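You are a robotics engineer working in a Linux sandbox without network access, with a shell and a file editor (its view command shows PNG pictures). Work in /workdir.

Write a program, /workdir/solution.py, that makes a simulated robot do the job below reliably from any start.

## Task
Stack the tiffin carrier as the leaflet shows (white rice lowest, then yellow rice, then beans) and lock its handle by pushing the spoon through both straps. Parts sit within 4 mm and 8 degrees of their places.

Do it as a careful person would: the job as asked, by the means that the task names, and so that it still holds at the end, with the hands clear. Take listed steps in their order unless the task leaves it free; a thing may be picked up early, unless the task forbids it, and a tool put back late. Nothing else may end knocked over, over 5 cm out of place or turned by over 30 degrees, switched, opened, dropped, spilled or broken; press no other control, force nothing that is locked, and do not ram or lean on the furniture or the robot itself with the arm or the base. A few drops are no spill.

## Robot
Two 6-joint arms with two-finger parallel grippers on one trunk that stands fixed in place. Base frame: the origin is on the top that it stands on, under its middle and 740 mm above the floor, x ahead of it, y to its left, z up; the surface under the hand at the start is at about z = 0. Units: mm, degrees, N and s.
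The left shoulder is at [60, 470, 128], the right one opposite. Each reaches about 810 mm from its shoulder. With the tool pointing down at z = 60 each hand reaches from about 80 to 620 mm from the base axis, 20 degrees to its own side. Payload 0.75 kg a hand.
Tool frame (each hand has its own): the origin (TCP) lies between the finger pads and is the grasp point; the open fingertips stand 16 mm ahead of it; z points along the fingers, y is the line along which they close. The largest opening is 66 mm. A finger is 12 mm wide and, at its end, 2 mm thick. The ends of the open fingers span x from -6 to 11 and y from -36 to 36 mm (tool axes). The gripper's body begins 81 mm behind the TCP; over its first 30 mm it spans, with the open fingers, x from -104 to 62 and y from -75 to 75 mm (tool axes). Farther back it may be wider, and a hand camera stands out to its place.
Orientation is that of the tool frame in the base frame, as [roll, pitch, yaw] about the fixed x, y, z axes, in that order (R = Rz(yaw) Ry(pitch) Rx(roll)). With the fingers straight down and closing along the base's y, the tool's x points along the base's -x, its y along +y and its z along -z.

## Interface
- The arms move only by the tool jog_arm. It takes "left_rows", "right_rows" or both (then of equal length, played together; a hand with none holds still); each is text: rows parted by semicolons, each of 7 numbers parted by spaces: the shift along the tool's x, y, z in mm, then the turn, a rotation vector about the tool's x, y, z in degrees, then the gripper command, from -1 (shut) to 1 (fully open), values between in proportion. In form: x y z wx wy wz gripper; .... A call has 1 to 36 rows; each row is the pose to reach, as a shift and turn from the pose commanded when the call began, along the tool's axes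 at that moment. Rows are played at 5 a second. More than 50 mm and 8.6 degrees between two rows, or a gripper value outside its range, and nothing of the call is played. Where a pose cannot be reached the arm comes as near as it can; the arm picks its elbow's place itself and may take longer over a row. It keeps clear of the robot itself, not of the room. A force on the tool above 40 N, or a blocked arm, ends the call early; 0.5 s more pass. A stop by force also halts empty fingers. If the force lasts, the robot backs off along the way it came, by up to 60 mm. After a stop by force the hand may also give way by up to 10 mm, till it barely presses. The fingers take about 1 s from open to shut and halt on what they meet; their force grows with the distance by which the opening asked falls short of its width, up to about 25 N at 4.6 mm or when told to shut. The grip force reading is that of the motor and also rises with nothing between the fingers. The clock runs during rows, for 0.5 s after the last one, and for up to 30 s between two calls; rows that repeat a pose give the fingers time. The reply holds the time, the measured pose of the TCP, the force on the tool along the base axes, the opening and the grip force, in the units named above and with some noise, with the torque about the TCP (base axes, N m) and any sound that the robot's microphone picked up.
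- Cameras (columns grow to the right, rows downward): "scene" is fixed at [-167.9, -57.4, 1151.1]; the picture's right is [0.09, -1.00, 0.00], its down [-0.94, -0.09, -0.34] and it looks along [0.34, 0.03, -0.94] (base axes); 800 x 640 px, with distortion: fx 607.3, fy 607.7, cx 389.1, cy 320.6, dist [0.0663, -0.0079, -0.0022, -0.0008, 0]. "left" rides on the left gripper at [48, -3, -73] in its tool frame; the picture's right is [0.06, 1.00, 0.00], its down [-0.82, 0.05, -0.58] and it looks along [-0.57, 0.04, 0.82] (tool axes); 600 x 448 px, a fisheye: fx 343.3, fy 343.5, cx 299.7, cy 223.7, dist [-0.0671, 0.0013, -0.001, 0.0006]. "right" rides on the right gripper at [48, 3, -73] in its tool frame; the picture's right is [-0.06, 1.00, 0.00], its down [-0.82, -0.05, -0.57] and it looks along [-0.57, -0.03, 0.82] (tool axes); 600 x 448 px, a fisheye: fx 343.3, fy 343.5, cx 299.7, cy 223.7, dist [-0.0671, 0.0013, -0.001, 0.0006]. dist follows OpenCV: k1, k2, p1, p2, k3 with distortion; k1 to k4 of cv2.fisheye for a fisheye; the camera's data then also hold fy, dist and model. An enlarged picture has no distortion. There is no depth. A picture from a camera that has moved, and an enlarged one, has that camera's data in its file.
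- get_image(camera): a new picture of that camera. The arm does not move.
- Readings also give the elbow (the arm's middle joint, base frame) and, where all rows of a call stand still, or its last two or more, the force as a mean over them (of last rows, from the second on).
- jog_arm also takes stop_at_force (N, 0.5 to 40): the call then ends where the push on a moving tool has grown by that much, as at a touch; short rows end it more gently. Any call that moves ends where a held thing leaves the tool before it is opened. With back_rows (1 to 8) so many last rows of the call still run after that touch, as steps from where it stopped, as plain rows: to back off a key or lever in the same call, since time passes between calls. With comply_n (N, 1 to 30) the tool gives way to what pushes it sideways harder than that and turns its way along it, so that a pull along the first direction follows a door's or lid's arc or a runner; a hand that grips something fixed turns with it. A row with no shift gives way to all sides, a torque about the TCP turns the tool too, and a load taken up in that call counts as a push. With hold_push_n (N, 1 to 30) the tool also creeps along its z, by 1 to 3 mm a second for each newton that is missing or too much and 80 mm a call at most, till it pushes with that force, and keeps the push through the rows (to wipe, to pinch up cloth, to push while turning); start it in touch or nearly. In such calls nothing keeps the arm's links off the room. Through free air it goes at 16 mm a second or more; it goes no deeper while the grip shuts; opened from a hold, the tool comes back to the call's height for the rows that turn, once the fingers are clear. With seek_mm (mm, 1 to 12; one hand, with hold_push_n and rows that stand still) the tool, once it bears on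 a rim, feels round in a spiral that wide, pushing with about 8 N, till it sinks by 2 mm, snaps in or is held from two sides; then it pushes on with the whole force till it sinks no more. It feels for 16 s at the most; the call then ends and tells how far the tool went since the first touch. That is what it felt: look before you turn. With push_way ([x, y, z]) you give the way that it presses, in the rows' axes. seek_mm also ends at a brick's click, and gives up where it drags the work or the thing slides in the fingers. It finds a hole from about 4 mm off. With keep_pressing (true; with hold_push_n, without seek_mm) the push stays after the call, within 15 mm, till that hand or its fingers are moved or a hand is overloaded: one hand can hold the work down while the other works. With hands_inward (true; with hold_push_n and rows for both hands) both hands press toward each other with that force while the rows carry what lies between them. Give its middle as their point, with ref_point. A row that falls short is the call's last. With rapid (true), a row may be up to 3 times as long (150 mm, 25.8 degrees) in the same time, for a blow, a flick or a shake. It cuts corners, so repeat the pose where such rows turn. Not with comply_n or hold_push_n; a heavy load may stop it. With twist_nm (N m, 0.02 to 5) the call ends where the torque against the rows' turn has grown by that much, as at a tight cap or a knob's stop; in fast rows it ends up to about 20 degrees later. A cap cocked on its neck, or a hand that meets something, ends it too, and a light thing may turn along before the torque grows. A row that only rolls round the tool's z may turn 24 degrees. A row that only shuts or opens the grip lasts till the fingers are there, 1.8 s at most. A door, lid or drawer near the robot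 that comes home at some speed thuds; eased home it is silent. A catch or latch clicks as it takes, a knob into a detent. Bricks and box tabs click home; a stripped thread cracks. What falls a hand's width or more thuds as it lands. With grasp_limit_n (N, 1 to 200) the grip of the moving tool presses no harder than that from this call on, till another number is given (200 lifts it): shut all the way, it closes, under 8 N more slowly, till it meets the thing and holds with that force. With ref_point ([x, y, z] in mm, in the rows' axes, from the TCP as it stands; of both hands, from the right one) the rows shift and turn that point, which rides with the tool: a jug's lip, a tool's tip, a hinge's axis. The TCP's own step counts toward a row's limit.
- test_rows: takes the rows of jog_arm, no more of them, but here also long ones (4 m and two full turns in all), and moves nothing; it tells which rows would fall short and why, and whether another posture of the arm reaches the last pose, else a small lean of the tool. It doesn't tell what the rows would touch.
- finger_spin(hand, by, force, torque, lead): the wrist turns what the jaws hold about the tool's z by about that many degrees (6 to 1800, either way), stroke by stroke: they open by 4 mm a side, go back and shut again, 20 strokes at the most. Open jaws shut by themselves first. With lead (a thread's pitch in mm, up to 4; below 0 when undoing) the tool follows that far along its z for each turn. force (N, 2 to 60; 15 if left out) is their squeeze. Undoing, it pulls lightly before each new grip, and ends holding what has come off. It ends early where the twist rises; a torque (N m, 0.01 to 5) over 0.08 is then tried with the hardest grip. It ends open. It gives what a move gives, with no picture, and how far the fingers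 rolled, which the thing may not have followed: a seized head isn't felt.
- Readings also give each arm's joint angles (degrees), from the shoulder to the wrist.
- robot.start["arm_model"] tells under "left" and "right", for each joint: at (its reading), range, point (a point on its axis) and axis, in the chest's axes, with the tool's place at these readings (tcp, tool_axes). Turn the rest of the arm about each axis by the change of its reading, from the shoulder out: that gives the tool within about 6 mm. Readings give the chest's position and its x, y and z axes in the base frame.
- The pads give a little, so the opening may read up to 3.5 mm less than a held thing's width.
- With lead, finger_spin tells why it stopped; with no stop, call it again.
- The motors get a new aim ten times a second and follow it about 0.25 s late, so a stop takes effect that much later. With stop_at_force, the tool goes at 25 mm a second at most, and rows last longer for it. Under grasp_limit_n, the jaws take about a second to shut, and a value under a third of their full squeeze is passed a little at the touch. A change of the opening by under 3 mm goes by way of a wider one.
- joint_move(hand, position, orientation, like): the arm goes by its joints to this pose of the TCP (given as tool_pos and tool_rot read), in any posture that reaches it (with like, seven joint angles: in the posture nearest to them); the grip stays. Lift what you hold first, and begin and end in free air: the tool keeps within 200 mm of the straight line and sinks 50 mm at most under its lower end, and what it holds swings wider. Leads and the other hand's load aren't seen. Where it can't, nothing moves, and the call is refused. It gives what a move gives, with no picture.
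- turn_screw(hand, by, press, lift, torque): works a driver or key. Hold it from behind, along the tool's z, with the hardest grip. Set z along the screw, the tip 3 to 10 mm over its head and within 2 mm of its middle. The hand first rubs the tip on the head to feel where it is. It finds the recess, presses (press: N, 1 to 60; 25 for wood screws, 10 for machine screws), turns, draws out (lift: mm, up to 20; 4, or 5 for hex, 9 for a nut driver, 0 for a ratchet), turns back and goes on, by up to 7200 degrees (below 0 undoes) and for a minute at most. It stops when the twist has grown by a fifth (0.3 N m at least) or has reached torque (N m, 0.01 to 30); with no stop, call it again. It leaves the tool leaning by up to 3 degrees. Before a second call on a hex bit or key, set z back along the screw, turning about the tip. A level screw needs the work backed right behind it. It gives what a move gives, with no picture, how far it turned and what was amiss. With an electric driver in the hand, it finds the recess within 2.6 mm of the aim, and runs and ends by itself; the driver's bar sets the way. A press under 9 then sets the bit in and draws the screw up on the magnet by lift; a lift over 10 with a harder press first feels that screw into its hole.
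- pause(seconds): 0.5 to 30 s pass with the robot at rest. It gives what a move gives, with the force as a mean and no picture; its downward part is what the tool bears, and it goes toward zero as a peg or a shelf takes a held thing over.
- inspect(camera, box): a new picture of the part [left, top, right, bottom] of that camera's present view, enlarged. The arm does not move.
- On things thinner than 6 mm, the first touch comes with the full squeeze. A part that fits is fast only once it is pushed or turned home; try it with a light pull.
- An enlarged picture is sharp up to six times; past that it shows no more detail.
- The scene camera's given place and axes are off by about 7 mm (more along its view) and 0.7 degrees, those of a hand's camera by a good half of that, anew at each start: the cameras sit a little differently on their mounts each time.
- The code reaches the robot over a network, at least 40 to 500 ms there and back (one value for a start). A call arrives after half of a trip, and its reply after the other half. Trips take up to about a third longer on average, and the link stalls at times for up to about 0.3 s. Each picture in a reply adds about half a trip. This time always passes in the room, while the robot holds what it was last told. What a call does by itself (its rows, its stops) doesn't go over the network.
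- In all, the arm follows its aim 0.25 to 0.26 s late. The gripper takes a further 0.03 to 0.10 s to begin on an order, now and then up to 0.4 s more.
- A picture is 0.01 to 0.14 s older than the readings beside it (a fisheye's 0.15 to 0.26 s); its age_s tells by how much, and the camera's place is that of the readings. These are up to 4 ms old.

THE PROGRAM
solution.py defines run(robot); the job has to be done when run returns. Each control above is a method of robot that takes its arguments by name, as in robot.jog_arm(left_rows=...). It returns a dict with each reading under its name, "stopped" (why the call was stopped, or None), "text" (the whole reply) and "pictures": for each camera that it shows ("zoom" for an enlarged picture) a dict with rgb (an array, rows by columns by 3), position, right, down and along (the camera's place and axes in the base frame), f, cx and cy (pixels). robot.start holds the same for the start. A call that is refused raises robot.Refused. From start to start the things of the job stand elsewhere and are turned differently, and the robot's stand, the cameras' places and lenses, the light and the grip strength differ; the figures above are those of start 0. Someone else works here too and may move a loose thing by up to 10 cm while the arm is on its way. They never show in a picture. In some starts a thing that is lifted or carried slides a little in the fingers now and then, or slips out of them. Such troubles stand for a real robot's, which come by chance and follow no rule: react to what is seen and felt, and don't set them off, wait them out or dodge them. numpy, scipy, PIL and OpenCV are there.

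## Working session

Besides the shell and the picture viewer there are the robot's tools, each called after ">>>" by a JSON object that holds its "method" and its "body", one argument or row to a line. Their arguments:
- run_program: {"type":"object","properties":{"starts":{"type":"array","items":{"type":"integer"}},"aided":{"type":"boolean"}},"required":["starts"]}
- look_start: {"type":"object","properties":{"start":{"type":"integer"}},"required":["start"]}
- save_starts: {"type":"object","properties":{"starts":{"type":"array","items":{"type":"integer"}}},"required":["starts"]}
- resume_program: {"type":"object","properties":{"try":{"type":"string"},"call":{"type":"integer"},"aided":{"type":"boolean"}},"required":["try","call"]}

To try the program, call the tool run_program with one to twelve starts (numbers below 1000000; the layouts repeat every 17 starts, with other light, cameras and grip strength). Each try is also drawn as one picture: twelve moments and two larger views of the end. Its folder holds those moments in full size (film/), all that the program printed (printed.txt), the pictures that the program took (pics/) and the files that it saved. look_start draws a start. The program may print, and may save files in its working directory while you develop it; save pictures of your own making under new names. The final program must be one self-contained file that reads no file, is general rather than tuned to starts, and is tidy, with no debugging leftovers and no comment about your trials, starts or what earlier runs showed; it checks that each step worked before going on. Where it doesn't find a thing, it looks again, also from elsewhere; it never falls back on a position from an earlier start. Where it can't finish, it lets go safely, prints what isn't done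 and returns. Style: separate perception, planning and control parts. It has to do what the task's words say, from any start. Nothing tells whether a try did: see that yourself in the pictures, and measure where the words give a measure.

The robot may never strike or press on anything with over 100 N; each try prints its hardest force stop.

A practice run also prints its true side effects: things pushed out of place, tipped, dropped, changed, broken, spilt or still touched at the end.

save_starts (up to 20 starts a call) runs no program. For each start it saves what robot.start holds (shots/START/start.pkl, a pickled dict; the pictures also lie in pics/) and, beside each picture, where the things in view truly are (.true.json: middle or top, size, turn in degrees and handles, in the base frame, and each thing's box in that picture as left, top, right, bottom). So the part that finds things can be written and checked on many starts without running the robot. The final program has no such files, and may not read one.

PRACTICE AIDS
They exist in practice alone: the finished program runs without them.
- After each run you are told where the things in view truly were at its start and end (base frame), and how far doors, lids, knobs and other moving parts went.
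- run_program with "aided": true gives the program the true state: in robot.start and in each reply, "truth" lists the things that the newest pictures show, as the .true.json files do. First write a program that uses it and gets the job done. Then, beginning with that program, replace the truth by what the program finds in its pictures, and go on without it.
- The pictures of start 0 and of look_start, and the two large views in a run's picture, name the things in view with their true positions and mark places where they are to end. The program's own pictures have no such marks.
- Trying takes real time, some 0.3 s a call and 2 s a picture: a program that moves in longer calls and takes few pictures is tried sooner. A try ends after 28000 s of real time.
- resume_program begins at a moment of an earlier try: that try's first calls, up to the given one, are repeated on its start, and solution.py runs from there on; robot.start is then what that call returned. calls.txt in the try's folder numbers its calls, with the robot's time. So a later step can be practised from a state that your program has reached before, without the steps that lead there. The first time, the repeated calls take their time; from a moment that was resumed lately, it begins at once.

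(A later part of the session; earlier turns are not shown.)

>>> {"method": "run_program", "body": {
  "starts": [306,307,309,311,312,313,315,316,319,320,321,322]
}}

```text
start 306: the program ran to its end; ended at 557 s after 381 calls; force stops 0; side effects: none; picture: runs/026_start306/film.png
truly, at the start (base frame, mm): tiffin carrier frame middle [229.0, -57.0, 92.0], turned -44.0 degrees; deep tiffin tier middle [328.0, -232.0, 29.0], turned -95.0 degrees; medium tiffin tier middle [278.0, 173.0, 25.0], turned 11.0 degrees; shallow tiffin tier middle [408.0, -34.0, 21.0], turned 143.0 degrees; tiffin lid middle [308.0, -496.0, 12.0], turned 117.0 degrees; carrier handle middle [445.0, 254.0, 29.0], turned 108.0 degrees; locking spoon middle [193.0, -303.0, 23.0], turned -116.0 degrees; spoon block middle [190.0, -310.0, 12.0], turned -116.0 degrees; leaflet middle [595.0, -394.0, 133.0], turned -91.0 degrees
truly, at the end (base frame, mm): tiffin carrier frame middle [228.0, -58.0, 92.0], turned -45.0 degrees; deep tiffin tier middle [229.0, -58.0, 32.0], turned 135.0 degrees; medium tiffin tier middle [229.0, -58.0, 82.0], turned -45.0 degrees; shallow tiffin tier middle [229.0, -57.0, 124.0], turned 135.0 degrees; tiffin lid middle [228.0, -56.0, 153.0], turned 58.0 degrees; carrier handle middle [227.0, -58.0, 194.0], turned 135.0 degrees; locking spoon middle [238.0, -67.0, 167.0], turned -45.0 degrees; spoon block middle [190.0, -310.0, 12.0], turned -116.0 degrees; leaflet middle [595.0, -394.0, 133.0], turned -91.0 degrees
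Trouble with the white rice: the right arm was stopped: stopped in row 10 (right hand): the held thing left the tool; the commanded pose is now the measured one
The carrier is stacked and locked.
calls 381 sim 557s real 1429s

start 307: the program ran to its end; ended at 650 s after 417 calls; force stops 0; side effects: none; picture: runs/026_start307/film.png
truly, at the start (base frame, mm): tiffin carrier frame middle [419.0, 81.0, 92.0], turned 178.0 degrees; deep tiffin tier middle [245.0, 15.0, 29.0], turned -180.0 degrees; medium tiffin tier middle [380.0, 474.0, 25.0], turned 61.0 degrees; shallow tiffin tier middle [115.0, 199.0, 21.0], turned -57.0 degrees; tiffin lid middle [322.0, -211.0, 12.0], turned -52.0 degrees; carrier handle middle [516.0, 306.0, 29.0], turned -31.0 degrees; locking spoon middle [159.0, -272.0, 23.0], turned -70.0 degrees; spoon block middle [161.0, -278.0, 12.0], turned -70.0 degrees; leaflet middle [625.0, -238.0, 133.0], turned -97.0 degrees
truly, at the end (base frame, mm): tiffin carrier frame middle [419.0, 82.0, 92.0], turned 178.0 degrees; deep tiffin tier middle [420.0, 81.0, 32.0], turned 178.0 degrees; medium tiffin tier middle [420.0, 82.0, 82.0], turned -2.0 degrees; shallow tiffin tier middle [419.0, 82.0, 124.0], turned -2.0 degrees; tiffin lid middle [418.0, 82.0, 153.0], turned -99.0 degrees; carrier handle middle [420.0, 82.0, 194.0], turned 178.0 degrees; locking spoon middle [406.0, 83.0, 167.0], turned 178.0 degrees; spoon block middle [161.0, -280.0, 12.0], turned -71.0 degrees
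Trouble with the lid: the lid is not where it was
The carrier is stacked and locked.
calls 417 sim 650s real 1674s

start 309: the program ran to its end; ended at 576 s after 382 calls; force stops 0; side effects: none; picture: runs/026_start309/film.png
truly, at the start (base frame, mm): tiffin carrier frame middle [406.0, -13.0, 92.0], turned 15.0 degrees; deep tiffin tier middle [227.0, -84.0, 29.0], turned 153.0 degrees; medium tiffin tier middle [484.0, 261.0, 25.0], turned 31.0 degrees; shallow tiffin tier middle [240.0, 141.0, 21.0], turned 124.0 degrees; tiffin lid middle [401.0, -355.0, 12.0], turned -90.0 degrees; carrier handle middle [595.0, 72.0, 29.0], turned -25.0 degrees; locking spoon middle [256.0, -310.0, 23.0], turned -120.0 degrees; spoon block middle [252.0, -316.0, 12.0], turned -120.0 degrees; leaflet middle [604.0, -248.0, 133.0], turned -93.0 degrees
truly, at the end (base frame, mm): tiffin carrier frame middle [407.0, -14.0, 92.0], turned 16.0 degrees; deep tiffin tier middle [406.0, -15.0, 32.0], turned -164.0 degrees; medium tiffin tier middle [407.0, -15.0, 82.0], turned 16.0 degrees; shallow tiffin tier middle [408.0, -15.0, 124.0], turned -164.0 degrees; tiffin lid middle [407.0, -14.0, 153.0], turned -115.0 degrees; carrier handle middle [407.0, -15.0, 194.0], turned 16.0 degrees; locking spoon middle [394.0, -17.0, 167.0], turned -163.0 degrees; spoon block middle [255.0, -313.0, 12.0], turned -120.0 degrees; leaflet middle [604.0, -248.0, 133.0], turned -93.0 degrees
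Trouble with the spoon: the spoon has slid toward the fingertips
The carrier is stacked and locked.
calls 382 sim 576s real 1562s

start 311: the program ran to its end; ended at 803 s after 432 calls; force stops 0; side effects: none; picture: runs/026_start311/film.png
truly, at the start (base frame, mm): tiffin carrier frame middle [252.0, 69.0, 92.0], turned -59.0 degrees; deep tiffin tier middle [206.0, -128.0, 29.0], turned 95.0 degrees; medium tiffin tier middle [379.0, 419.0, 25.0], turned -61.0 degrees; shallow tiffin tier middle [74.0, 232.0, 21.0], turned 60.0 degrees; tiffin lid middle [358.0, -119.0, 12.0], turned 59.0 degrees; carrier handle middle [365.0, 248.0, 29.0], turned 14.0 degrees; locking spoon middle [287.0, -357.0, 23.0], turned -109.0 degrees; leaflet middle [579.0, -233.0, 133.0], turned -92.0 degrees; spoon block middle [284.0, -364.0, 12.0], turned -109.0 degrees
truly, at the end (base frame, mm): tiffin carrier frame middle [252.0, 69.0, 92.0], turned -59.0 degrees; deep tiffin tier middle [252.0, 68.0, 32.0], turned -60.0 degrees; medium tiffin tier middle [252.0, 69.0, 82.0], turned -59.0 degrees; shallow tiffin tier middle [253.0, 69.0, 124.0], turned 120.0 degrees; tiffin lid middle [252.0, 70.0, 153.0], turned 105.0 degrees; carrier handle middle [252.0, 69.0, 194.0], turned -59.0 degrees; locking spoon middle [260.0, 58.0, 167.0], turned -60.0 degrees; spoon block middle [284.0, -364.0, 12.0], turned -109.0 degrees; leaflet middle [579.0, -233.0, 133.0], turned -92.0 degrees
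Trouble with the beans: the left arm was stopped: stopped in row 7 (left hand): the held thing left the tool; the commanded pose is now the measured one
Trouble with the beans: the left arm was stopped: stopped in row 9 (left hand): the held thing left the tool; the commanded pose is now the measured one
The carrier is stacked and locked.
calls 432 sim 803s real 1751s

start 312: the program ran to its end; ended at 860 s after 448 calls; force stops 0; side effects: none; picture: runs/026_start312/film.png
truly, at the start (base frame, mm): tiffin carrier frame middle [407.0, 138.0, 92.0], turned 169.0 degrees; deep tiffin tier middle [207.0, -183.0, 29.0], turned -92.0 degrees; medium tiffin tier middle [275.0, 377.0, 25.0], turned -149.0 degrees; shallow tiffin tier middle [231.0, -21.0, 21.0], turned -53.0 degrees; tiffin lid middle [434.0, -372.0, 12.0], turned 156.0 degrees; carrier handle middle [269.0, 169.0, 29.0], turned 94.0 degrees; locking spoon middle [231.0, -397.0, 23.0], turned -114.0 degrees; spoon block middle [228.0, -403.0, 12.0], turned -114.0 degrees; leaflet middle [657.0, -263.0, 133.0], turned -90.0 degrees
truly, at the end (base frame, mm): tiffin carrier frame middle [407.0, 138.0, 92.0], turned 169.0 degrees; deep tiffin tier middle [407.0, 138.0, 32.0], turned 169.0 degrees; medium tiffin tier middle [408.0, 138.0, 82.0], turned -11.0 degrees; shallow tiffin tier middle [408.0, 137.0, 124.0], turned -11.0 degrees; tiffin lid middle [407.0, 138.0, 153.0], turned 94.0 degrees; carrier handle middle [407.0, 137.0, 194.0], turned 169.0 degrees; locking spoon middle [394.0, 141.0, 167.0], turned 170.0 degrees; spoon block middle [228.0, -404.0, 12.0], turned -114.0 degrees
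Trouble with the spoon: the spoon has left the hand
The carrier is stacked and locked.
calls 448 sim 860s real 1851s

start 313: the program ran to its end; ended at 635 s after 408 calls; force stops 0; side effects: none; picture: runs/026_start313/film.png
truly, at the start (base frame, mm): tiffin carrier frame middle [377.0, 42.0, 92.0], turned -91.0 degrees; deep tiffin tier middle [222.0, -17.0, 29.0], turned -172.0 degrees; medium tiffin tier middle [271.0, 417.0, 25.0], turned 64.0 degrees; shallow tiffin tier middle [152.0, 202.0, 21.0], turned -117.0 degrees; tiffin lid middle [391.0, -123.0, 12.0], turned -59.0 degrees; carrier handle middle [472.0, 198.0, 29.0], turned 109.0 degrees; locking spoon middle [229.0, -349.0, 23.0], turned -69.0 degrees; leaflet middle [604.0, -164.0, 133.0], turned -92.0 degrees; spoon block middle [231.0, -356.0, 12.0], turned -69.0 degrees
truly, at the end (base frame, mm): tiffin carrier frame middle [378.0, 41.0, 92.0], turned -91.0 degrees; deep tiffin tier middle [379.0, 42.0, 32.0], turned -90.0 degrees; medium tiffin tier middle [379.0, 42.0, 82.0], turned -90.0 degrees; shallow tiffin tier middle [379.0, 42.0, 124.0], turned -90.0 degrees; tiffin lid middle [379.0, 42.0, 153.0], turned 91.0 degrees; carrier handle middle [378.0, 41.0, 194.0], turned 90.0 degrees; locking spoon middle [379.0, 29.0, 167.0], turned -91.0 degrees; spoon block middle [231.0, -356.0, 12.0], turned -69.0 degrees
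The carrier is stacked and locked.
calls 408 sim 634s real 1624s

start 315: the program ran to its end; ended at 673 s after 445 calls; force stops 0; side effects: none; picture: runs/026_start315/film.png
truly, at the start (base frame, mm): tiffin carrier frame middle [425.0, -102.0, 92.0], turned 160.0 degrees; deep tiffin tier middle [168.0, -12.0, 29.0], turned 167.0 degrees; medium tiffin tier middle [272.0, 491.0, 25.0], turned 175.0 degrees; shallow tiffin tier middle [328.0, 330.0, 21.0], turned -101.0 degrees; tiffin lid middle [415.0, -344.0, 12.0], turned 19.0 degrees; carrier handle middle [261.0, 111.0, 29.0], turned 19.0 degrees; locking spoon middle [295.0, -271.0, 23.0], turned -97.0 degrees; spoon block middle [294.0, -278.0, 12.0], turned -97.0 degrees; leaflet middle [651.0, -204.0, 133.0], turned -90.0 degrees
truly, at the end (base frame, mm): tiffin carrier frame middle [426.0, -101.0, 92.0], turned 159.0 degrees; deep tiffin tier middle [426.0, -100.0, 32.0], turned 159.0 degrees; medium tiffin tier middle [427.0, -100.0, 82.0], turned 159.0 degrees; shallow tiffin tier middle [426.0, -100.0, 124.0], turned -21.0 degrees; tiffin lid middle [426.0, -101.0, 153.0], turned 81.0 degrees; carrier handle middle [428.0, -100.0, 194.0], turned -21.0 degrees; locking spoon middle [413.0, -95.0, 167.0], turned 159.0 degrees; spoon block middle [294.0, -278.0, 12.0], turned -97.0 degrees
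Trouble with the lid: the right arm was stopped: stopped in row 9 (right hand): the held thing left the tool; the commanded pose is now the measured one
The carrier is stacked and locked.
calls 445 sim 673s real 1691s

start 316: the program ran to its end; ended at 650 s after 354 calls; force stops 0; side effects: none; picture: runs/026_start316/film.png
truly, at the start (base frame, mm): tiffin carrier frame middle [211.0, 66.0, 92.0], turned 106.0 degrees; deep tiffin tier middle [194.0, -116.0, 29.0], turned -2.0 degrees; medium tiffin tier middle [252.0, 409.0, 25.0], turned -175.0 degrees; shallow tiffin tier middle [523.0, 15.0, 21.0], turned 146.0 degrees; tiffin lid middle [350.0, -115.0, 12.0], turned -8.0 degrees; carrier handle middle [340.0, 279.0, 29.0], turned -39.0 degrees; locking spoon middle [298.0, -323.0, 23.0], turned -89.0 degrees; spoon block middle [298.0, -330.0, 12.0], turned -89.0 degrees; leaflet middle [555.0, -321.0, 133.0], turned -86.0 degrees
truly, at the end (base frame, mm): tiffin carrier frame middle [211.0, 65.0, 92.0], turned 106.0 degrees; deep tiffin tier middle [211.0, 64.0, 32.0], turned -74.0 degrees; medium tiffin tier middle [212.0, 64.0, 82.0], turned 105.0 degrees; shallow tiffin tier middle [212.0, 65.0, 124.0], turned 106.0 degrees; tiffin lid middle [213.0, 66.0, 153.0], turned 98.0 degrees; carrier handle middle [212.0, 65.0, 194.0], turned -74.0 degrees; locking spoon middle [215.0, 53.0, 167.0], turned -74.0 degrees; spoon block middle [298.0, -330.0, 12.0], turned -89.0 degrees; leaflet middle [555.0, -321.0, 133.0], turned -86.0 degrees
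The carrier is stacked and locked.
calls 354 sim 650s real 1565s

start 319: the program ran to its end; ended at 1143 s after 529 calls; force stops 0; side effects: none; picture: runs/026_start319/film.png
truly, at the start (base frame, mm): tiffin carrier frame middle [499.0, 26.0, 92.0], turned -84.0 degrees; deep tiffin tier middle [170.0, -124.0, 29.0], turned -43.0 degrees; medium tiffin tier middle [236.0, 342.0, 25.0], turned 85.0 degrees; shallow tiffin tier middle [282.0, 112.0, 21.0], turned 86.0 degrees; tiffin lid middle [381.0, -358.0, 12.0], turned -48.0 degrees; carrier handle middle [405.0, 291.0, 29.0], turned 126.0 degrees; locking spoon middle [239.0, -398.0, 23.0], turned -109.0 degrees; spoon block middle [237.0, -405.0, 12.0], turned -109.0 degrees; leaflet middle [584.0, -310.0, 133.0], turned -88.0 degrees
truly, at the end (base frame, mm): tiffin carrier frame middle [499.0, 26.0, 92.0], turned -84.0 degrees; deep tiffin tier middle [500.0, 25.0, 32.0], turned 96.0 degrees; medium tiffin tier middle [500.0, 25.0, 82.0], turned 96.0 degrees; shallow tiffin tier middle [500.0, 25.0, 124.0], turned 96.0 degrees; tiffin lid middle [500.0, 26.0, 153.0], turned -30.0 degrees; carrier handle middle [500.0, 25.0, 194.0], turned 96.0 degrees; locking spoon middle [498.0, 38.0, 167.0], turned 96.0 degrees; spoon block middle [237.0, -405.0, 12.0], turned -109.0 degrees; leaflet middle [584.0, -310.0, 133.0], turned -88.0 degrees
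Trouble with the white rice: the right arm was stopped: stopped in row 10 (right hand): the held thing left the tool; the commanded pose is now the measured one
Trouble with the white rice: the left arm was stopped: stopped in row 10 (left hand): the held thing left the tool; the commanded pose is now the measured one
Trouble with the yellow rice: the left arm was stopped: stopped in row 10 (left hand): the held thing left the tool; the commanded pose is now the measured one
Trouble with the spoon: the spoon has left the hand
The carrier is stacked and locked.
calls 529 sim 1143s real 2134s

start 320: the program ran to its end; ended at 1062 s after 482 calls; force stops 0; side effects: none; picture: runs/026_start320/film.png
truly, at the start (base frame, mm): tiffin carrier frame middle [270.0, 76.0, 92.0], turned 2.0 degrees; deep tiffin tier middle [152.0, -121.0, 29.0], turned 12.0 degrees; medium tiffin tier middle [224.0, 399.0, 25.0], turned -159.0 degrees; shallow tiffin tier middle [131.0, 236.0, 21.0], turned 103.0 degrees; tiffin lid middle [315.0, -336.0, 12.0], turned -93.0 degrees; carrier handle middle [432.0, 122.0, 29.0], turned -178.0 degrees; locking spoon middle [183.0, -333.0, 23.0], turned -69.0 degrees; leaflet middle [563.0, -216.0, 133.0], turned -92.0 degrees; spoon block middle [185.0, -340.0, 12.0], turned -69.0 degrees
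truly, at the end (base frame, mm): tiffin carrier frame middle [269.0, 71.0, 92.0], turned 2.0 degrees; deep tiffin tier middle [270.0, 70.0, 32.0], turned 2.0 degrees; medium tiffin tier middle [270.0, 70.0, 82.0], turned 2.0 degrees; shallow tiffin tier middle [269.0, 70.0, 124.0], turned -178.0 degrees; tiffin lid middle [268.0, 70.0, 153.0], turned -124.0 degrees; carrier handle middle [269.0, 72.0, 194.0], turned 2.0 degrees; locking spoon middle [282.0, 72.0, 167.0], turned 3.0 degrees; spoon block middle [197.0, -339.0, 12.0], turned -78.0 degrees; leaflet middle [563.0, -216.0, 133.0], turned -92.0 degrees
Trouble with the white rice: the white rice is not where it was
Trouble with the spoon: the spoon has slid toward the fingertips
The carrier is stacked and locked.
calls 482 sim 1061s real 2224s

start 321: the program ran to its end; ended at 763 s after 418 calls; force stops 0; side effects: none; picture: runs/026_start321/film.png
truly, at the start (base frame, mm): tiffin carrier frame middle [97.0, 143.0, 92.0], turned 43.0 degrees; deep tiffin tier middle [244.0, -63.0, 29.0], turned 84.0 degrees; medium tiffin tier middle [95.0, 313.0, 25.0], turned -172.0 degrees; shallow tiffin tier middle [262.0, 172.0, 21.0], turned -90.0 degrees; tiffin lid middle [269.0, -341.0, 12.0], turned 14.0 degrees; carrier handle middle [323.0, 339.0, 29.0], turned 19.0 degrees; locking spoon middle [118.0, -296.0, 23.0], turned -124.0 degrees; leaflet middle [492.0, -119.0, 133.0], turned -94.0 degrees; spoon block middle [114.0, -302.0, 12.0], turned -124.0 degrees
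truly, at the end (base frame, mm): tiffin carrier frame middle [102.0, 130.0, 92.0], turned 43.0 degrees; deep tiffin tier middle [102.0, 127.0, 32.0], turned 43.0 degrees; medium tiffin tier middle [102.0, 128.0, 82.0], turned 43.0 degrees; shallow tiffin tier middle [102.0, 129.0, 124.0], turned 43.0 degrees; tiffin lid middle [103.0, 130.0, 153.0], turned 57.0 degrees; carrier handle middle [102.0, 130.0, 194.0], turned 43.0 degrees; locking spoon middle [112.0, 139.0, 167.0], turned 44.0 degrees; spoon block middle [113.0, -302.0, 12.0], turned -124.0 degrees
Trouble with the beans: the beans is not where it was
Trouble with the spoon: the right arm does not reach
The carrier is stacked and locked.
calls 418 sim 763s real 1805s

start 322: the program ran to its end; ended at 579 s after 418 calls; force stops 0; side effects: none; picture: runs/026_start322/film.png
truly, at the start (base frame, mm): tiffin carrier frame middle [401.0, -5.0, 92.0], turned -112.0 degrees; deep tiffin tier middle [412.0, -397.0, 29.0], turned -16.0 degrees; medium tiffin tier middle [323.0, 440.0, 25.0], turned 71.0 degrees; shallow tiffin tier middle [223.0, -6.0, 21.0], turned 104.0 degrees; tiffin lid middle [401.0, -190.0, 12.0], turned 16.0 degrees; carrier handle middle [158.0, 166.0, 29.0], turned 32.0 degrees; locking spoon middle [286.0, -196.0, 23.0], turned -95.0 degrees; spoon block middle [286.0, -203.0, 12.0], turned -95.0 degrees; leaflet middle [655.0, -271.0, 133.0], turned -90.0 degrees
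truly, at the end (base frame, mm): tiffin carrier frame middle [402.0, -5.0, 92.0], turned -112.0 degrees; deep tiffin tier middle [401.0, -5.0, 32.0], turned 68.0 degrees; medium tiffin tier middle [401.0, -5.0, 82.0], turned -113.0 degrees; shallow tiffin tier middle [402.0, -5.0, 124.0], turned 68.0 degrees; tiffin lid middle [401.0, -5.0, 153.0], turned 84.0 degrees; carrier handle middle [402.0, -5.0, 194.0], turned 68.0 degrees; locking spoon middle [397.0, -18.0, 167.0], turned -111.0 degrees; spoon block middle [285.0, -203.0, 12.0], turned -95.0 degrees
Trouble with the handle: the left arm does not reach
The carrier is stacked and locked.
calls 418 sim 579s real 1554s
```

```bash
cd /workdir; cat /tmp/slips.py; cat /tmp/show.sh; for d in runs/026*; do echo $d; grep -n "TROUBLE\|== loops\|STOPPED" $d/log.txt | grep -v "no free way" | cut -c1-170; done
```

```text
import sys,glob,re
for d in sorted(glob.glob('runs/01[5-9]_*')+glob.glob('runs/02*')):
    try: L=open(d+'/log.txt').read().split('\n')
    except OSError: continue
    last=''; tj=0; nj=0
    for i,l in enumerate(L):
        m=re.match(r'\[\s*(\d+)\s+(\d+)\]',l)
        if not m: continue
        if ' jaws ' in l and ' 0 ->' in l: tj=int(m[2]); nj=int(m[1])
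        if 'TROUBLE' in l and ('left the tool' in l or 'not held as' in l or 'has left' in l):
            pos=[x for x in L[max(i-12,0):i] if 'tool_pos' in x]
            print(d[5:],m[1],'dt',int(m[2])-tj,'dn',int(m[1])-nj,'|',last,'|',l[22:70].replace('arm was stopped: stopped in',''),pos[-1] if pos else '')
        if '==' in l and 'TROUBLE' not in l and 'park' not in l: last=l[15:45]
#!/bin/bash
awk -F'[][]' -v a=$2 -v b=$3 '{split($2,x," "); if (x[1]>=a && x[1]<=b) print}' /workdir/runs/$1/log.txt | cut -c1-${4:-170}
runs/026_start306
54:[ 48    77] STOPPED time: 77.4
72:[ 49    78] == TROUBLE the right arm was stopped: stopped in row 10 (right hand): the held thing left the tool; the commanded pose is now the measured one
runs/026_start307
464:[218   346] == TROUBLE the lid is not where it was
runs/026_start309
764:[295   453] == TROUBLE the spoon has slid toward the fingertips
runs/026_start311
319:[170   313] STOPPED time: 312.9
337:[171   314] == TROUBLE the left arm was stopped: stopped in row 7 (left hand): the held thing left the tool; the commanded pose is now the measured one
361:[188   359] STOPPED time: 358.9
379:[189   360] == TROUBLE the left arm was stopped: stopped in row 9 (left hand): the held thing left the tool; the commanded pose is now the measured one
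runs/026_start312
789:[364   708] == TROUBLE the spoon has left the hand
runs/026_start313
runs/026_start315
540:[253   415] STOPPED time: 415.0
558:[254   416] == TROUBLE the right arm was stopped: stopped in row 9 (right hand): the held thing left the tool; the commanded pose is now the measured one
runs/026_start316
runs/026_start319
53:[ 48   102] STOPPED time: 102.4
71:[ 49   104] == TROUBLE the right arm was stopped: stopped in row 10 (right hand): the held thing left the tool; the commanded pose is now the measured one
123:[ 85   218] STOPPED time: 218.0
141:[ 86   219] == TROUBLE the left arm was stopped: stopped in row 10 (left hand): the held thing left the tool; the commanded pose is now the measured one
300:[162   381] STOPPED time: 381.2
318:[163   382] == TROUBLE the left arm was stopped: stopped in row 10 (left hand): the held thing left the tool; the commanded pose is now the measured one
961:[444   988] == TROUBLE the spoon has left the hand
runs/026_start320
55:[ 47    94] == loops left white rice -17 -> -17 q0.04 -> 0.04 [0. 0. 0. 0. 0. 0.]
57:[ 48    98] == TROUBLE the white rice is not where it was
783:[349   740] == TROUBLE the spoon has slid toward the fingertips
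runs/026_start321
263:[146   264] == loops left beans -4 -> -4 q0.10 -> 0.10 [0. 0. 0. 0. 0. 0.]
265:[147   268] == TROUBLE the beans is not where it was
649:[323   600] == TROUBLE the right arm does not reach
runs/026_start322
664:[282   396] == TROUBLE the left arm does not reach
```

```bash
cd /workdir; for b in 016 017 018 021 024 026; do echo -n "$b: "; cat runs/${b}_*/printed.txt | grep -c "left the tool\|left the hand"; done; cat runs/0{16,17,18,21,24}_*/printed.txt | grep "left the" | cut -c1-90 | sort | uniq -c
```

```text
016: 5
017: 5
018: 3
021: 3
024: 5
026: 9
      2 Trouble with the handle: the left arm was stopped: stopped in row 10 (left hand): the held
      1 Trouble with the handle: the left arm was stopped: stopped in row 8 (left hand): the held 
      1 Trouble with the handle: the right arm was stopped: stopped in row 4 (left hand): the held
      1 Trouble with the lid: the left arm was stopped: stopped in row 10 (left hand): the held th
      2 Trouble with the lid: the right arm was stopped: stopped in row 10 (right hand): the held 
      1 Trouble with the spoon: the left arm was stopped: stopped in row 1 (left hand): the held t
      1 Trouble with the spoon: the right arm was stopped: stopped in row 1 (right hand): the held
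      1 Trouble with the spoon: the right arm was stopped: stopped in row 4 (right hand): the held
      1 Trouble with the white rice: the left arm was stopped: stopped in row 10 (left hand): the 
      1 Trouble with the white rice: the left arm was stopped: stopped in row 13 (left hand): the 
      1 Trouble with the white rice: the left arm was stopped: stopped in row 6 (left hand): the h
      1 Trouble with the white rice: the right arm was stopped: stopped in row 11 (right hand): th
      1 Trouble with the white rice: the right arm was stopped: stopped in row 18 (right hand): th
      1 Trouble with the white rice: the right arm was stopped: stopped in row 6 (right hand): the
      1 Trouble with the white rice: the right arm was stopped: stopped in row 8 (right hand): the
      2 Trouble with the white rice: the white rice has left the hand
      1 Trouble with the yellow rice: the left arm was stopped: stopped in row 14 (left hand): the
      1 Trouble with the yellow rice: the left arm was stopped: stopped in row 17 (left hand): the
```

```bash
cd /workdir; /tmp/show.sh 026_start306 42 56 150; echo; /tmp/show.sh 026_start311 162 190 150 | grep -v "^$"; echo; sed -n 54,71p runs/026_start306/log.txt | cut -c1-150
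```

```text
[ 42    69]    fit r white rice  q0.85 n251 d[-0.8  0.7  1.1  0.4 -0.1 -0.2] sd[6.  6.5 4.2 1.1 1.1 1.2]
[ 43    71]  move r  6 want[-0.12  2.94  5.22  0.21 -8.   -0.06] miss[ 0.13 -0.11  0.09  0.18  0.08  0.06] xyz[-1.5  0.7  0.3] sag[ 0.05 -0.79 -0.5   
[ 44    71]    fit r white rice  q0.81 n272 d[ 0.   0.3  0.4  0.  -0.1  0.1] sd[2.3 2.3 1.9 0.5 0.5 0.5]
[ 44    71] == close_on white rice
[ 45    73]  move r  4 want[ 0.06  2.38  2.48 -0.32 -4.81  0.06] miss[ 0.08 -0.11  0.17 -0.21 -0.02  0.14] xyz[-0.6 -0.6  0. ] sag[ 0.09 -0.73 -0.53 -
[ 46    73]    fit r white rice  q0.78 n269 d[-0.1  0.1 -0.   0.  -0.1 -0. ] sd[1.9 1.9 1.7 0.5 0.4 0.5]
[ 47    75]  jaws right 0 -> 2.8
[ 48    77] STOPPED time: 77.4
[ 49    78] == TROUBLE the right arm was stopped: stopped in row 10 (right hand): the held thing left the tool; the commanded pose is now the measured
[ 49    78] == recover white rice
[ 49    78] == release white rice 24.0
[ 50    80]  jaws right 22 -> 22.1
[ 51    82]  move r  5 want[ 0.03 -1.49 -2.8   0.02  4.29 -0.01] miss[-0.02  0.32 -0.01 -0.09  0.39  0.14] xyz[-0.8 -1.2 -2.1] sag[ 0.09 -0.73 -0.53 -
[ 52    84]  move r 10 want[  0.    -3.21 -14.11   0.03  17.32  -0.19] miss[-0.02  0.05 -0.13 -0.01  0.16  0.18] xyz[ 0.1 -0.1  0.3] sag[ 0.11 -1.06 -
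[ 52    84] == search  white rice
[ 52    84] == park  left
[ 53    90]  move r 22 want[  4.66  -4.56  -3.12  -8.53  -0.75 -85.51] miss[ 0.07 -0.48  0.45 -0.35 -0.38  0.24] xyz[-0.3 -1.3  1.2] sag[ 0.12 -1.12 -
[ 54    95]  move r 22 want[  4.66  -4.14  -3.61  -8.3   -0.39 -86.91] miss[-0.16  0.13 -0.44  0.31  0.42 -0.09] xyz[-0.1 -0.2  1. ] sag[ 0.03 -0.68 -
[ 55   100]  move r 22 want[  4.96  -4.83  -2.77  -9.09  -1.2  -87.95] miss[ 0.1  -0.22  0.27  0.03 -0.25 -0.1 ] xyz[-0.7  0.2  0.1] sag[ 0.18 -0.82 -

[162   298]  move l  4 want[-0.03  3.3   2.76  0.04 -6.39  0.05] miss[ 0.23  0.13 -0.02 -0.19  0.06  0.33] xyz[ 0.5  0.3 -0.5] sag[ 0.31 -0.63 -0.26 -
[163   298]    fit l beans       q0.82 n257 d[ 0.2 -0.1  0.  -0.  -0.  -0.1] sd[1.9 1.8 1.3 0.5 0.5 0.6]
[164   300]  jaws left 0 -> 3.1
[165   303]  move l  9 want[ 0.   -5.29 -4.11  0.03  9.4  -0.06] miss[ 0.04 -0.04  0.63 -0.27 -0.15  0.43] xyz[-1.3  3.1 -2.6] sag[ 0.31 -0.63 -0.26 -
[166   303]    fit l beans       q0.74 n251 d[ 0.1 -0.8 -0.3 -0.1 -0.  -0.5] sd[1.3 1.2 1.6 1.5 1.6 1.5]
[166   303] == insert beans
[166   303] == line_up beans
[166   303] == post_watcher beans
[167   309]  move r 22 want[ 79.47  13.29   6.08 -19.14 -59.56  27.87] miss[ 0.05  0.4   0.07 -0.34  0.17  0.14] xyz[ 0.6  0.3 -3.6] sag[-0.   -0.25 -
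[168   309]    fit r frame       q0.72 n311 d[ 0.4 -1.4 -0.4 -0.1 -0.2  1.4] sd[7.4 6.2 7.3 1.2 1.3 1.6]
[168   309]    fit r yellow rice q0.74 n305 d[-0.1  0.4  0.2  0.2 -0.1 -0.1] sd[1.  1.3 0.8 0.4 0.5 0.6]
[169   309]    fit l beans       q0.75 n249 d[-0.1 -0.1 -0.1 -0.1  0.   0. ] sd[0.5 0.5 0.6 0.5 0.6 0.3]
[170   313] STOPPED time: 312.9
left_tool_rot: [178.3, -1.4, 61.0]
right_tool_pos: [186.8, -46.0, 267.5]
[171   314] == TROUBLE the left arm was stopped: stopped in row 7 (left hand): the held thing left the tool; the commanded pose is now the measured on
[171   314] == recover beans
[171   314] == release beans 24.0
[172   316]  jaws left 22 -> 22.3
[173   318]  move l  5 want[ 0.03 -1.35 -3.44  0.01  4.79 -0.  ] miss[ 0.31 -0.22  0.68 -0.06 -0.31  0.02] xyz[ 0.6  2.6 -2.3] sag[ 0.31 -0.63 -0.26 -
[174   320]  move l  6 want[ 0.   -1.67 -8.49  0.01 10.16 -0.07] miss[ 0.02  0.11 -0.42 -0.06  0.61  0.1 ] xyz[-0.2  0.3  1.6] sag[ 0.   -0.41 -0.94 -
[174   320] == search  beans
[174   320] == park  right
[175   325]  move r 22 want[-79.3  -13.11  -5.95  19.04  58.97 -27.58] miss[-0.94 -0.67 -0.6   0.65  0.05 -0.65] xyz[-1.  -1.6  5.7] sag[-0.04 -0.7  -
[176   330]  move l 20 want[  2.95  -4.3   -8.73 -15.08   4.51 -80.03] miss[-0.02 -0.24  0.51 -0.12 -0.41  0.43] xyz[-0.7  0.4 -1.4] sag[ 0.03 -0.47 -
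[177   335]  move l 20 want[  3.15  -4.33  -9.79 -15.91   5.2  -85.49] miss[ 0.17  0.04 -0.21  0.22  0.28  0.01] xyz[1.3 0.7 0.3] sag[ 0.04 -0.22 -0.8
[179   335] == identify beans [ 80. 220.]  beans: n331 0.85 0.85 0.63 0.62
[179   335] == plan beans left cost 0.2 tilt 0 at [ 4.6 50.9 25. ] last True [253.5  67.6 102.8]
[179   335] == pick beans
[179   335] == park  right
[180   344]  move l 21 want[-15.3    0.56  23.44  16.67 -14.86  79.49] miss[-0.51  0.6  -0.3   0.16 -0.27 -0.62] xyz[-1.5 -2.8 -1.1] sag[-0.25 -0.24 -
[181   350]  move l 21 want[-12.98  -0.11  20.97  14.54 -12.83  70.71] miss[ 0.09 -0.18  0.2  -0.19 -0.15  0.01] xyz[-0.2  0.6 -0.3] sag[ 0.26 -0.85 -
[182   350]    fit l beans       q0.80 n242 d[-0.1  1.5 -0.4  0.  -0.3  0.1] sd[6.6 6.5 3.1 0.7 0.9 1.3]
[183   352]  move l  6 want[ -0.24   5.4    5.63   0.06 -10.74  -0.21] miss[ 0.06 -0.12 -0.08 -0.11 -0.07 -0.08] xyz[-0.2 -0.8  0.8] sag[ 0.49 -0.68 -
[184   352]    fit l beans       q0.72 n257 d[ 0.2 -0.5 -0.3 -0.  -0.1  0.1] sd[2.7 1.9 1.7 0.4 0.6 0.6]
[184   352] == close_on beans
[185   354]  move l  4 want[ 0.21  4.27  2.93 -0.02 -6.89  0.35] miss[ 0.6   0.14 -0.34 -0.49  0.34  1.06] xyz[ 0.9 -1.   0.8] sag[ 0.63 -0.56 -0.46 -
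[186   354]    fit l beans       q0.74 n255 d[ 0.1 -0.5 -0.3 -0.  -0.1  0. ] sd[2.3 1.7 1.5 0.4 0.5 0.6]
[187   356]  jaws left 0 -> 2.4
[188   359] STOPPED time: 358.9
left_tool_rot: [178.5, -0.4, 53.5]
[189   360] == TROUBLE the left arm was stopped: stopped in row 9 (left hand): the held thing left the tool; the commanded pose is now the measured on
[189   360] == recover beans
[189   360] == release beans 24.0
[190   362]  jaws left 22 -> 21.9

[ 48    77] STOPPED time: 77.4
left_tool_pos: [295.1, 477.4, 305.7]
left_tool_rot: [177.5, 1.6, 180.0]
left_wrist_force: [-0.7, 0.3, -1.2]
left_ft_torque: [-0.06, -0.07, -0.05]
left_grip_width: 66.1
left_gripper_force: 0.1
left_joint angles: [0.3, -22.6, 0.0, 97.6, -2.6, 103.4, -0.4]
left_elbow: [2.0, 470.0, 428.5]
right_tool_pos: [378.6, -232.7, 98.4]
right_tool_rot: [179.1, 1.2, 92.4]
right_wrist_force: [-1.1, -1.5, -0.7]
right_ft_torque: [0.03, -0.08, -0.06]
right_grip_width: 0.0
right_gripper_force: 25.0
right_joint angles: [37.4, 11.6, 0.0, 100.3, -1.5, 68.1, 125.5]
right_elbow: [156.5, -397.4, 408.3]
right 
```

```bash
cd /workdir; python3 /tmp/slips.py | grep "^02[146]\|^01[678]" | cut -c1-190; cat src/70_arm.py
```

```text
016_start1 176 dt 4 dn 2 | close_on lid |  the right  row 10 (r right_tool_pos: [322.3, -213.0, 73.2]
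016_start13 42 dt 7 dn 4 | set_down white rice |  the right  row 11 (r right_tool_pos: [214.8, -113.4, 168.5]
016_start14 70 dt 46 dn 28 | steer white rice |  the left  row 6 (lef right_tool_pos: [285.4, -127.5, 268.8]
016_start14 91 dt 17 dn 7 | post_watcher yellow rice |  the left  row 17 (le right_tool_pos: [314.2, -59.1, 231.4]
016_start14 385 dt 145 dn 70 | set_down spoon |  the spoon is not held as it should be 
016_start7 89 dt 3 dn 1 | close_on yellow rice |  the yellow rice is not held as it should be 
016_start9 41 dt 16 dn 7 | post_watcher white rice |  the right  row 18 (r right_tool_pos: [243.9, -163.2, 330.8]
017_start16 327 dt 21 dn 11 | set_down spoon |  the right  row 1 (ri right_tool_pos: [284.2, -239.1, 174.5]
017_start20 71 dt 4 dn 2 | withdraw white rice |  the left  row 10 (le right_tool_pos: [288.9, -465.7, 309.8]
017_start20 273 dt 4 dn 2 | withdraw handle |  the left  row 8 (lef right_tool_pos: [290.3, -468.7, 314.9]
017_start28 215 dt 15 dn 8 | post_watcher lid |  the left  row 10 (le right_tool_pos: [377.7, 48.6, 244.6]
017_start30 69 dt 2 dn 2 | withdraw white rice |  the white rice is not held as it should be 
017_start48 543 dt 71 dn 67 | advance spoon -47.0 |  the left  row 1 (lef right_tool_pos: [291.1, -123.0, 258.1]
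018_start16 350 dt 3 dn 2 | advance spoon -86.5 |  the right  row 4 (ri right_tool_pos: [370.4, -107.3, 183.0]
018_start16 378 dt 14 dn 6 | withdraw spoon |  the spoon is not held as it should be 
018_start51 200 dt 2 dn 1 | withdraw lid |  the lid is not held as it should be 
018_start51 263 dt 4 dn 2 | withdraw handle |  the left  row 10 (le right_tool_pos: [295.5, -470.0, 309.0]
018_start51 280 dt 4 dn 2 | withdraw handle |  the left  row 10 (le right_tool_pos: [295.0, -470.2, 308.8]
021_start100 62 dt 28 dn 11 | post_watcher white rice |  the left  row 13 (le right_tool_pos: [320.2, -22.6, 256.3]
021_start105 50 dt 6 dn 4 | set_down white rice |  the right  row 6 (ri right_tool_pos: [201.8, -135.0, 147.0]
021_start108 53 dt 7 dn 5 | set_down white rice |  the right  row 8 (ri right_tool_pos: [264.3, -190.4, 106.0]
021_start108 81 dt 3 dn 1 | close_on white rice |  the white rice is not held as it should be 
021_start98 562 dt 3 dn 3 | close_on spoon |  the spoon is not held as it should be 
021_start98 565 dt 5 dn 6 | set_down spoon |  the spoon is not held as it should be 
021_start98 568 dt 7 dn 9 | set_down spoon |  the spoon is not held as it should be 
021_start98 571 dt 10 dn 12 | set_down spoon |  the spoon is not held as it should be 
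021_start98 574 dt 12 dn 15 | set_down spoon |  the spoon is not held as it should be 
021_start98 577 dt 15 dn 18 | set_down spoon |  the spoon is not held as it should be 
021_start98 580 dt 17 dn 21 | set_down spoon |  the spoon is not held as it should be 
021_start98 583 dt 19 dn 24 | set_down spoon |  the spoon is not held as it should be 
021_start98 586 dt 21 dn 27 | set_down spoon |  the spoon is not held as it should be 
021_start98 589 dt 24 dn 30 | set_down spoon |  the spoon is not held as it should be 
021_start98 592 dt 26 dn 33 | set_down spoon |  the spoon is not held as it should be 
021_start98 595 dt 29 dn 36 | set_down spoon |  the spoon is not held as it should be 
024_start115 253 dt 3 dn 2 | close_on lid |  the right  row 10 (r right_tool_pos: [384.8, -359.6, 67.5]
024_start115 335 dt 5 dn 4 | post_watcher handle |  the right  row 4 (le right_tool_pos: [305.8, -468.3, 304.7]
024_start117 61 dt 21 dn 9 | post_watcher white rice |  the white rice has left the hand 
024_start132 49 dt 3 dn 1 | close_on white rice |  the white rice has left the hand 
024_start132 204 dt 14 dn 7 | post_watcher yellow rice |  the left  row 14 (le right_tool_pos: [338.7, -151.1, 331.1]
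026_start306 49 dt 3 dn 2 | close_on white rice |  the right  row 10 (r right_tool_pos: [378.6, -232.7, 98.4]
026_start311 171 dt 14 dn 7 | post_watcher beans |  the left  row 7 (lef right_tool_pos: [186.8, -46.0, 267.5]
026_start311 189 dt 4 dn 2 | close_on beans |  the left  row 9 (lef right_tool_pos: [291.1, -473.7, 314.6]
026_start312 364 dt 3 dn 1 | close_on spoon |  the spoon has left the hand 
026_start315 254 dt 3 dn 2 | close_on lid |  the right  row 9 (ri right_tool_pos: [416.0, -343.3, 62.0]
026_start319 49 dt 5 dn 2 | close_on white rice |  the right  row 10 (r right_tool_pos: [133.6, -157.4, 98.4]
026_start319 86 dt 4 dn 2 | close_on white rice |  the left  row 10 (le right_tool_pos: [288.2, -470.3, 314.7]
026_start319 163 dt 4 dn 2 | close_on yellow rice |  the left  row 10 (le right_tool_pos: [289.1, -473.0, 310.6]
026_start319 444 dt 2 dn 1 | close_on spoon |  the spoon has left the hand 
# ----------------------------------------------------------------------------
# Control: moving an arm
# ----------------------------------------------------------------------------

class Arm:
    """Moves one arm to true poses, allowing for its sag, friction and reading errors."""

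    SLACK = np.array([0.23, 0.5, 0.28, 0.14, 0.12, 0.22])    # how far a joint trails its command
    JITTER = np.array([0.1, 0.2, 0.15, 0.1, 0.1, 0.15])      # how unsure a small move of a joint is
    PRESS = 11.0                                             # more upward force than friction feigns

    def __init__(self, robot, room, hand):
        self.robot, self.room, self.hand = robot, room, hand
        self.jaws = 1.0
        self.sag, self.bare_sag, self.slack = np.zeros(6), np.zeros(6), np.zeros(6)
        self.hangs_free, self.presses = False, False
        self._resume(robot.start)

    def _resume(self, reply):
        """Make the commanded pose known again by commanding the present one."""
        hand = self.hand
        self.command = read_pose(reply, hand)
        with contextlib.suppress(self.robot.Refused):
            self.room.read_reply(self.robot.joint_move(
                hand=hand, position=reply[hand + "_tool_pos"], orientation=reply[hand + "_tool_rot"],
                like=reply[hand + "_joint angles"]))

    @property
    def load(self):
        return next((name for name, hand in self.room.holder.items() if hand == self.hand), None)

    def _play(self, commands, **options):
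        steps = (to_step(inverse(self.command) @ T) for T in commands)
        rows = ";".join(" ".join(f"{v:.3f}" for v in (*step, self.jaws)) for step in steps)
        try:
            reply = self.robot.jog_arm(**{self.hand + "_rows": rows}, **options)
        except self.robot.Refused as refusal:
            self.hangs_free = False
            raise Trouble(f"a move of the {self.hand} arm was refused: {refusal}") from refusal
        self.command = commands[-1]
        self.room.read_reply(reply)
        self.presses = reply[self.hand + "_wrist_force"][2] > self.PRESS
        halt = reply["stopped"] or ("out of reach" in reply["text"] and "out of reach")
        self.hangs_free &= not (self.presses or halt)
        if halt:
            self._resume(reply)
            raise Trouble(f"the {self.hand} arm was stopped: {halt}")

    def follow(self, path, touching=False, **options):
        """Go through true joint angles, one set a row."""
        room, hand = self.room, self.hand
        if self.hangs_free:
            self.sag = joints(hand, self.command) - room.q[hand] - self.slack
            if not self.load:
                self.bare_sag = self.sag
        last, commands = room.joints(hand), []
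        error = last - room.q[hand]
        for q in path:
            self.slack = np.clip(self.slack + 10 * (q - last), -self.SLACK, self.SLACK)
            commands.append(tool_pose(hand, q - error + self.sag + self.slack))
            last = q
        self.hangs_free = not touching
        self._play(commands + commands[-1:], **options)

    def unload(self):
        """From now on, do not make up for the weight of what is held."""
        self.sag, self.hangs_free = self.bare_sag, False

    def slide(self, goal, pace=8.0, touching=False, **options):
        """Go straight to a tool pose, by `pace` mm a row."""
        start = self.room.tool(self.hand)
        step = to_step(inverse(start) @ goal)
        count = min(int(max(norm(step[:3]), 4 * norm(step[3:])) / pace) + 1, 34)
        path = [joints(self.hand, start @ from_step(step * t)) for t in np.arange(1, count + 1) / count]
        if min(map(joint_margin, path)) < min(joint_margin(path[0]) - 2, -9):
            raise Trouble(f"the {self.hand} arm does not reach")
        self.follow(path, touching, **options)

    def ease(self):
        """Stop pressing on what is below the hand."""
        if self.presses:
            self.slide(shift(0, 0, 0.5) @ self.room.tool(self.hand), touching=True)

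    def lift(self, height, pace):
        """Go straight up by so much, or as far as the arm gets."""
        tool = self.room.tool(self.hand)
        least = min(joint_margin(self.room.joints(self.hand)), 0) - 4
        for up in np.arange(height, 0, -5):
            if joint_margin(joints(self.hand, shift(0, 0, up) @ tool)) > least:
                return self.slide(shift(0, 0, up) @ tool, pace)

    def nudge(self, point, step, tolerance):
        """Shift a frame that rides with the tool by a small step, with the joints that do it most surely."""
        q = self.room.joints(self.hand)
        rates = carry_step(inverse(point)) @ joint_steps(self.hand, q) / tolerance[:, None]
        wanted, unsure = step / tolerance, np.square(rates * self.JITTER).sum(0)
        options = []
        for used in itertools.product((0, 1), repeat=6):
            change = np.linalg.solve((rates * used).T @ (rates * used) + 0.02 * np.eye(6), (rates * used).T @ wanted)
            options.append((norm(rates @ change - wanted) ** 2 + unsure @ used, change))
        change = min(options[1:], key=lambda option: option[0])[1]
        count = int(np.abs(change * JOINT_LEVERS).max() / 8) + 2
        self.follow([q + change * t for t in np.arange(1, count + 1) / count])

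    def travel(self, goal, obstacles, short=0.0):
        """Go toward a tool pose by a free route, till what is held is within `short` of its end, as seen from above."""
        room, hand = self.room, self.hand
        load = room.poses[self.load] if self.load else np.eye(4)
        planner = RoutePlanner(hand, room.opening[hand], obstacles, self.load and (SHAPES[self.load], load))
        for stop in planner.route(room.joints(hand), joints(hand, goal)):
            leg = functools.partial(planner.between, room.joints(hand), stop)
            shares = list(itertools.takewhile(
                lambda share: norm(((tool_pose(hand, leg(share)) - goal) @ load)[:2, 3]) >= short, np.linspace(0, 1, 41)))
            if len(shares) > 1:
                self._glide(leg, shares, pace=26 if self.load else 38)
            if len(shares) < 41:
                break

    def _glide(self, leg, shares, pace):
        """Go along a leg, which gives the joint angles for each share of it, with soft starts and stops."""
        tools = [tool_pose(self.hand, leg(share)) for share in shares]
        steps = np.array([to_step(inverse(a) @ b) for a, b in zip(tools, tools[1:])])
        effort = np.r_[0, np.cumsum(np.maximum(np.linalg.norm(steps[:, :3], axis=1),
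                                               5.5 * np.linalg.norm(steps[:, 3:], axis=1)))]
        pieces = int(effort[-1] / (17 * pace)) + 1
        count = int(1.57 * effort[-1] / pieces / pace) + 2
        eased = (1 - np.cos(np.pi * np.arange(1, count + 1) / count)) / 2
        for piece in range(pieces):
            self.follow([leg(share) for share in np.interp((piece + eased) / pieces * effort[-1], effort, shares)])

    def set_jaws(self, opening):
        """Open to a width, or shut for a width of 0, and return the width reached."""
        self.jaws, self.hangs_free = opening / 33 - 1, False
        self._play([self.command] * 4)
        return self.room.opening[self.hand]
```

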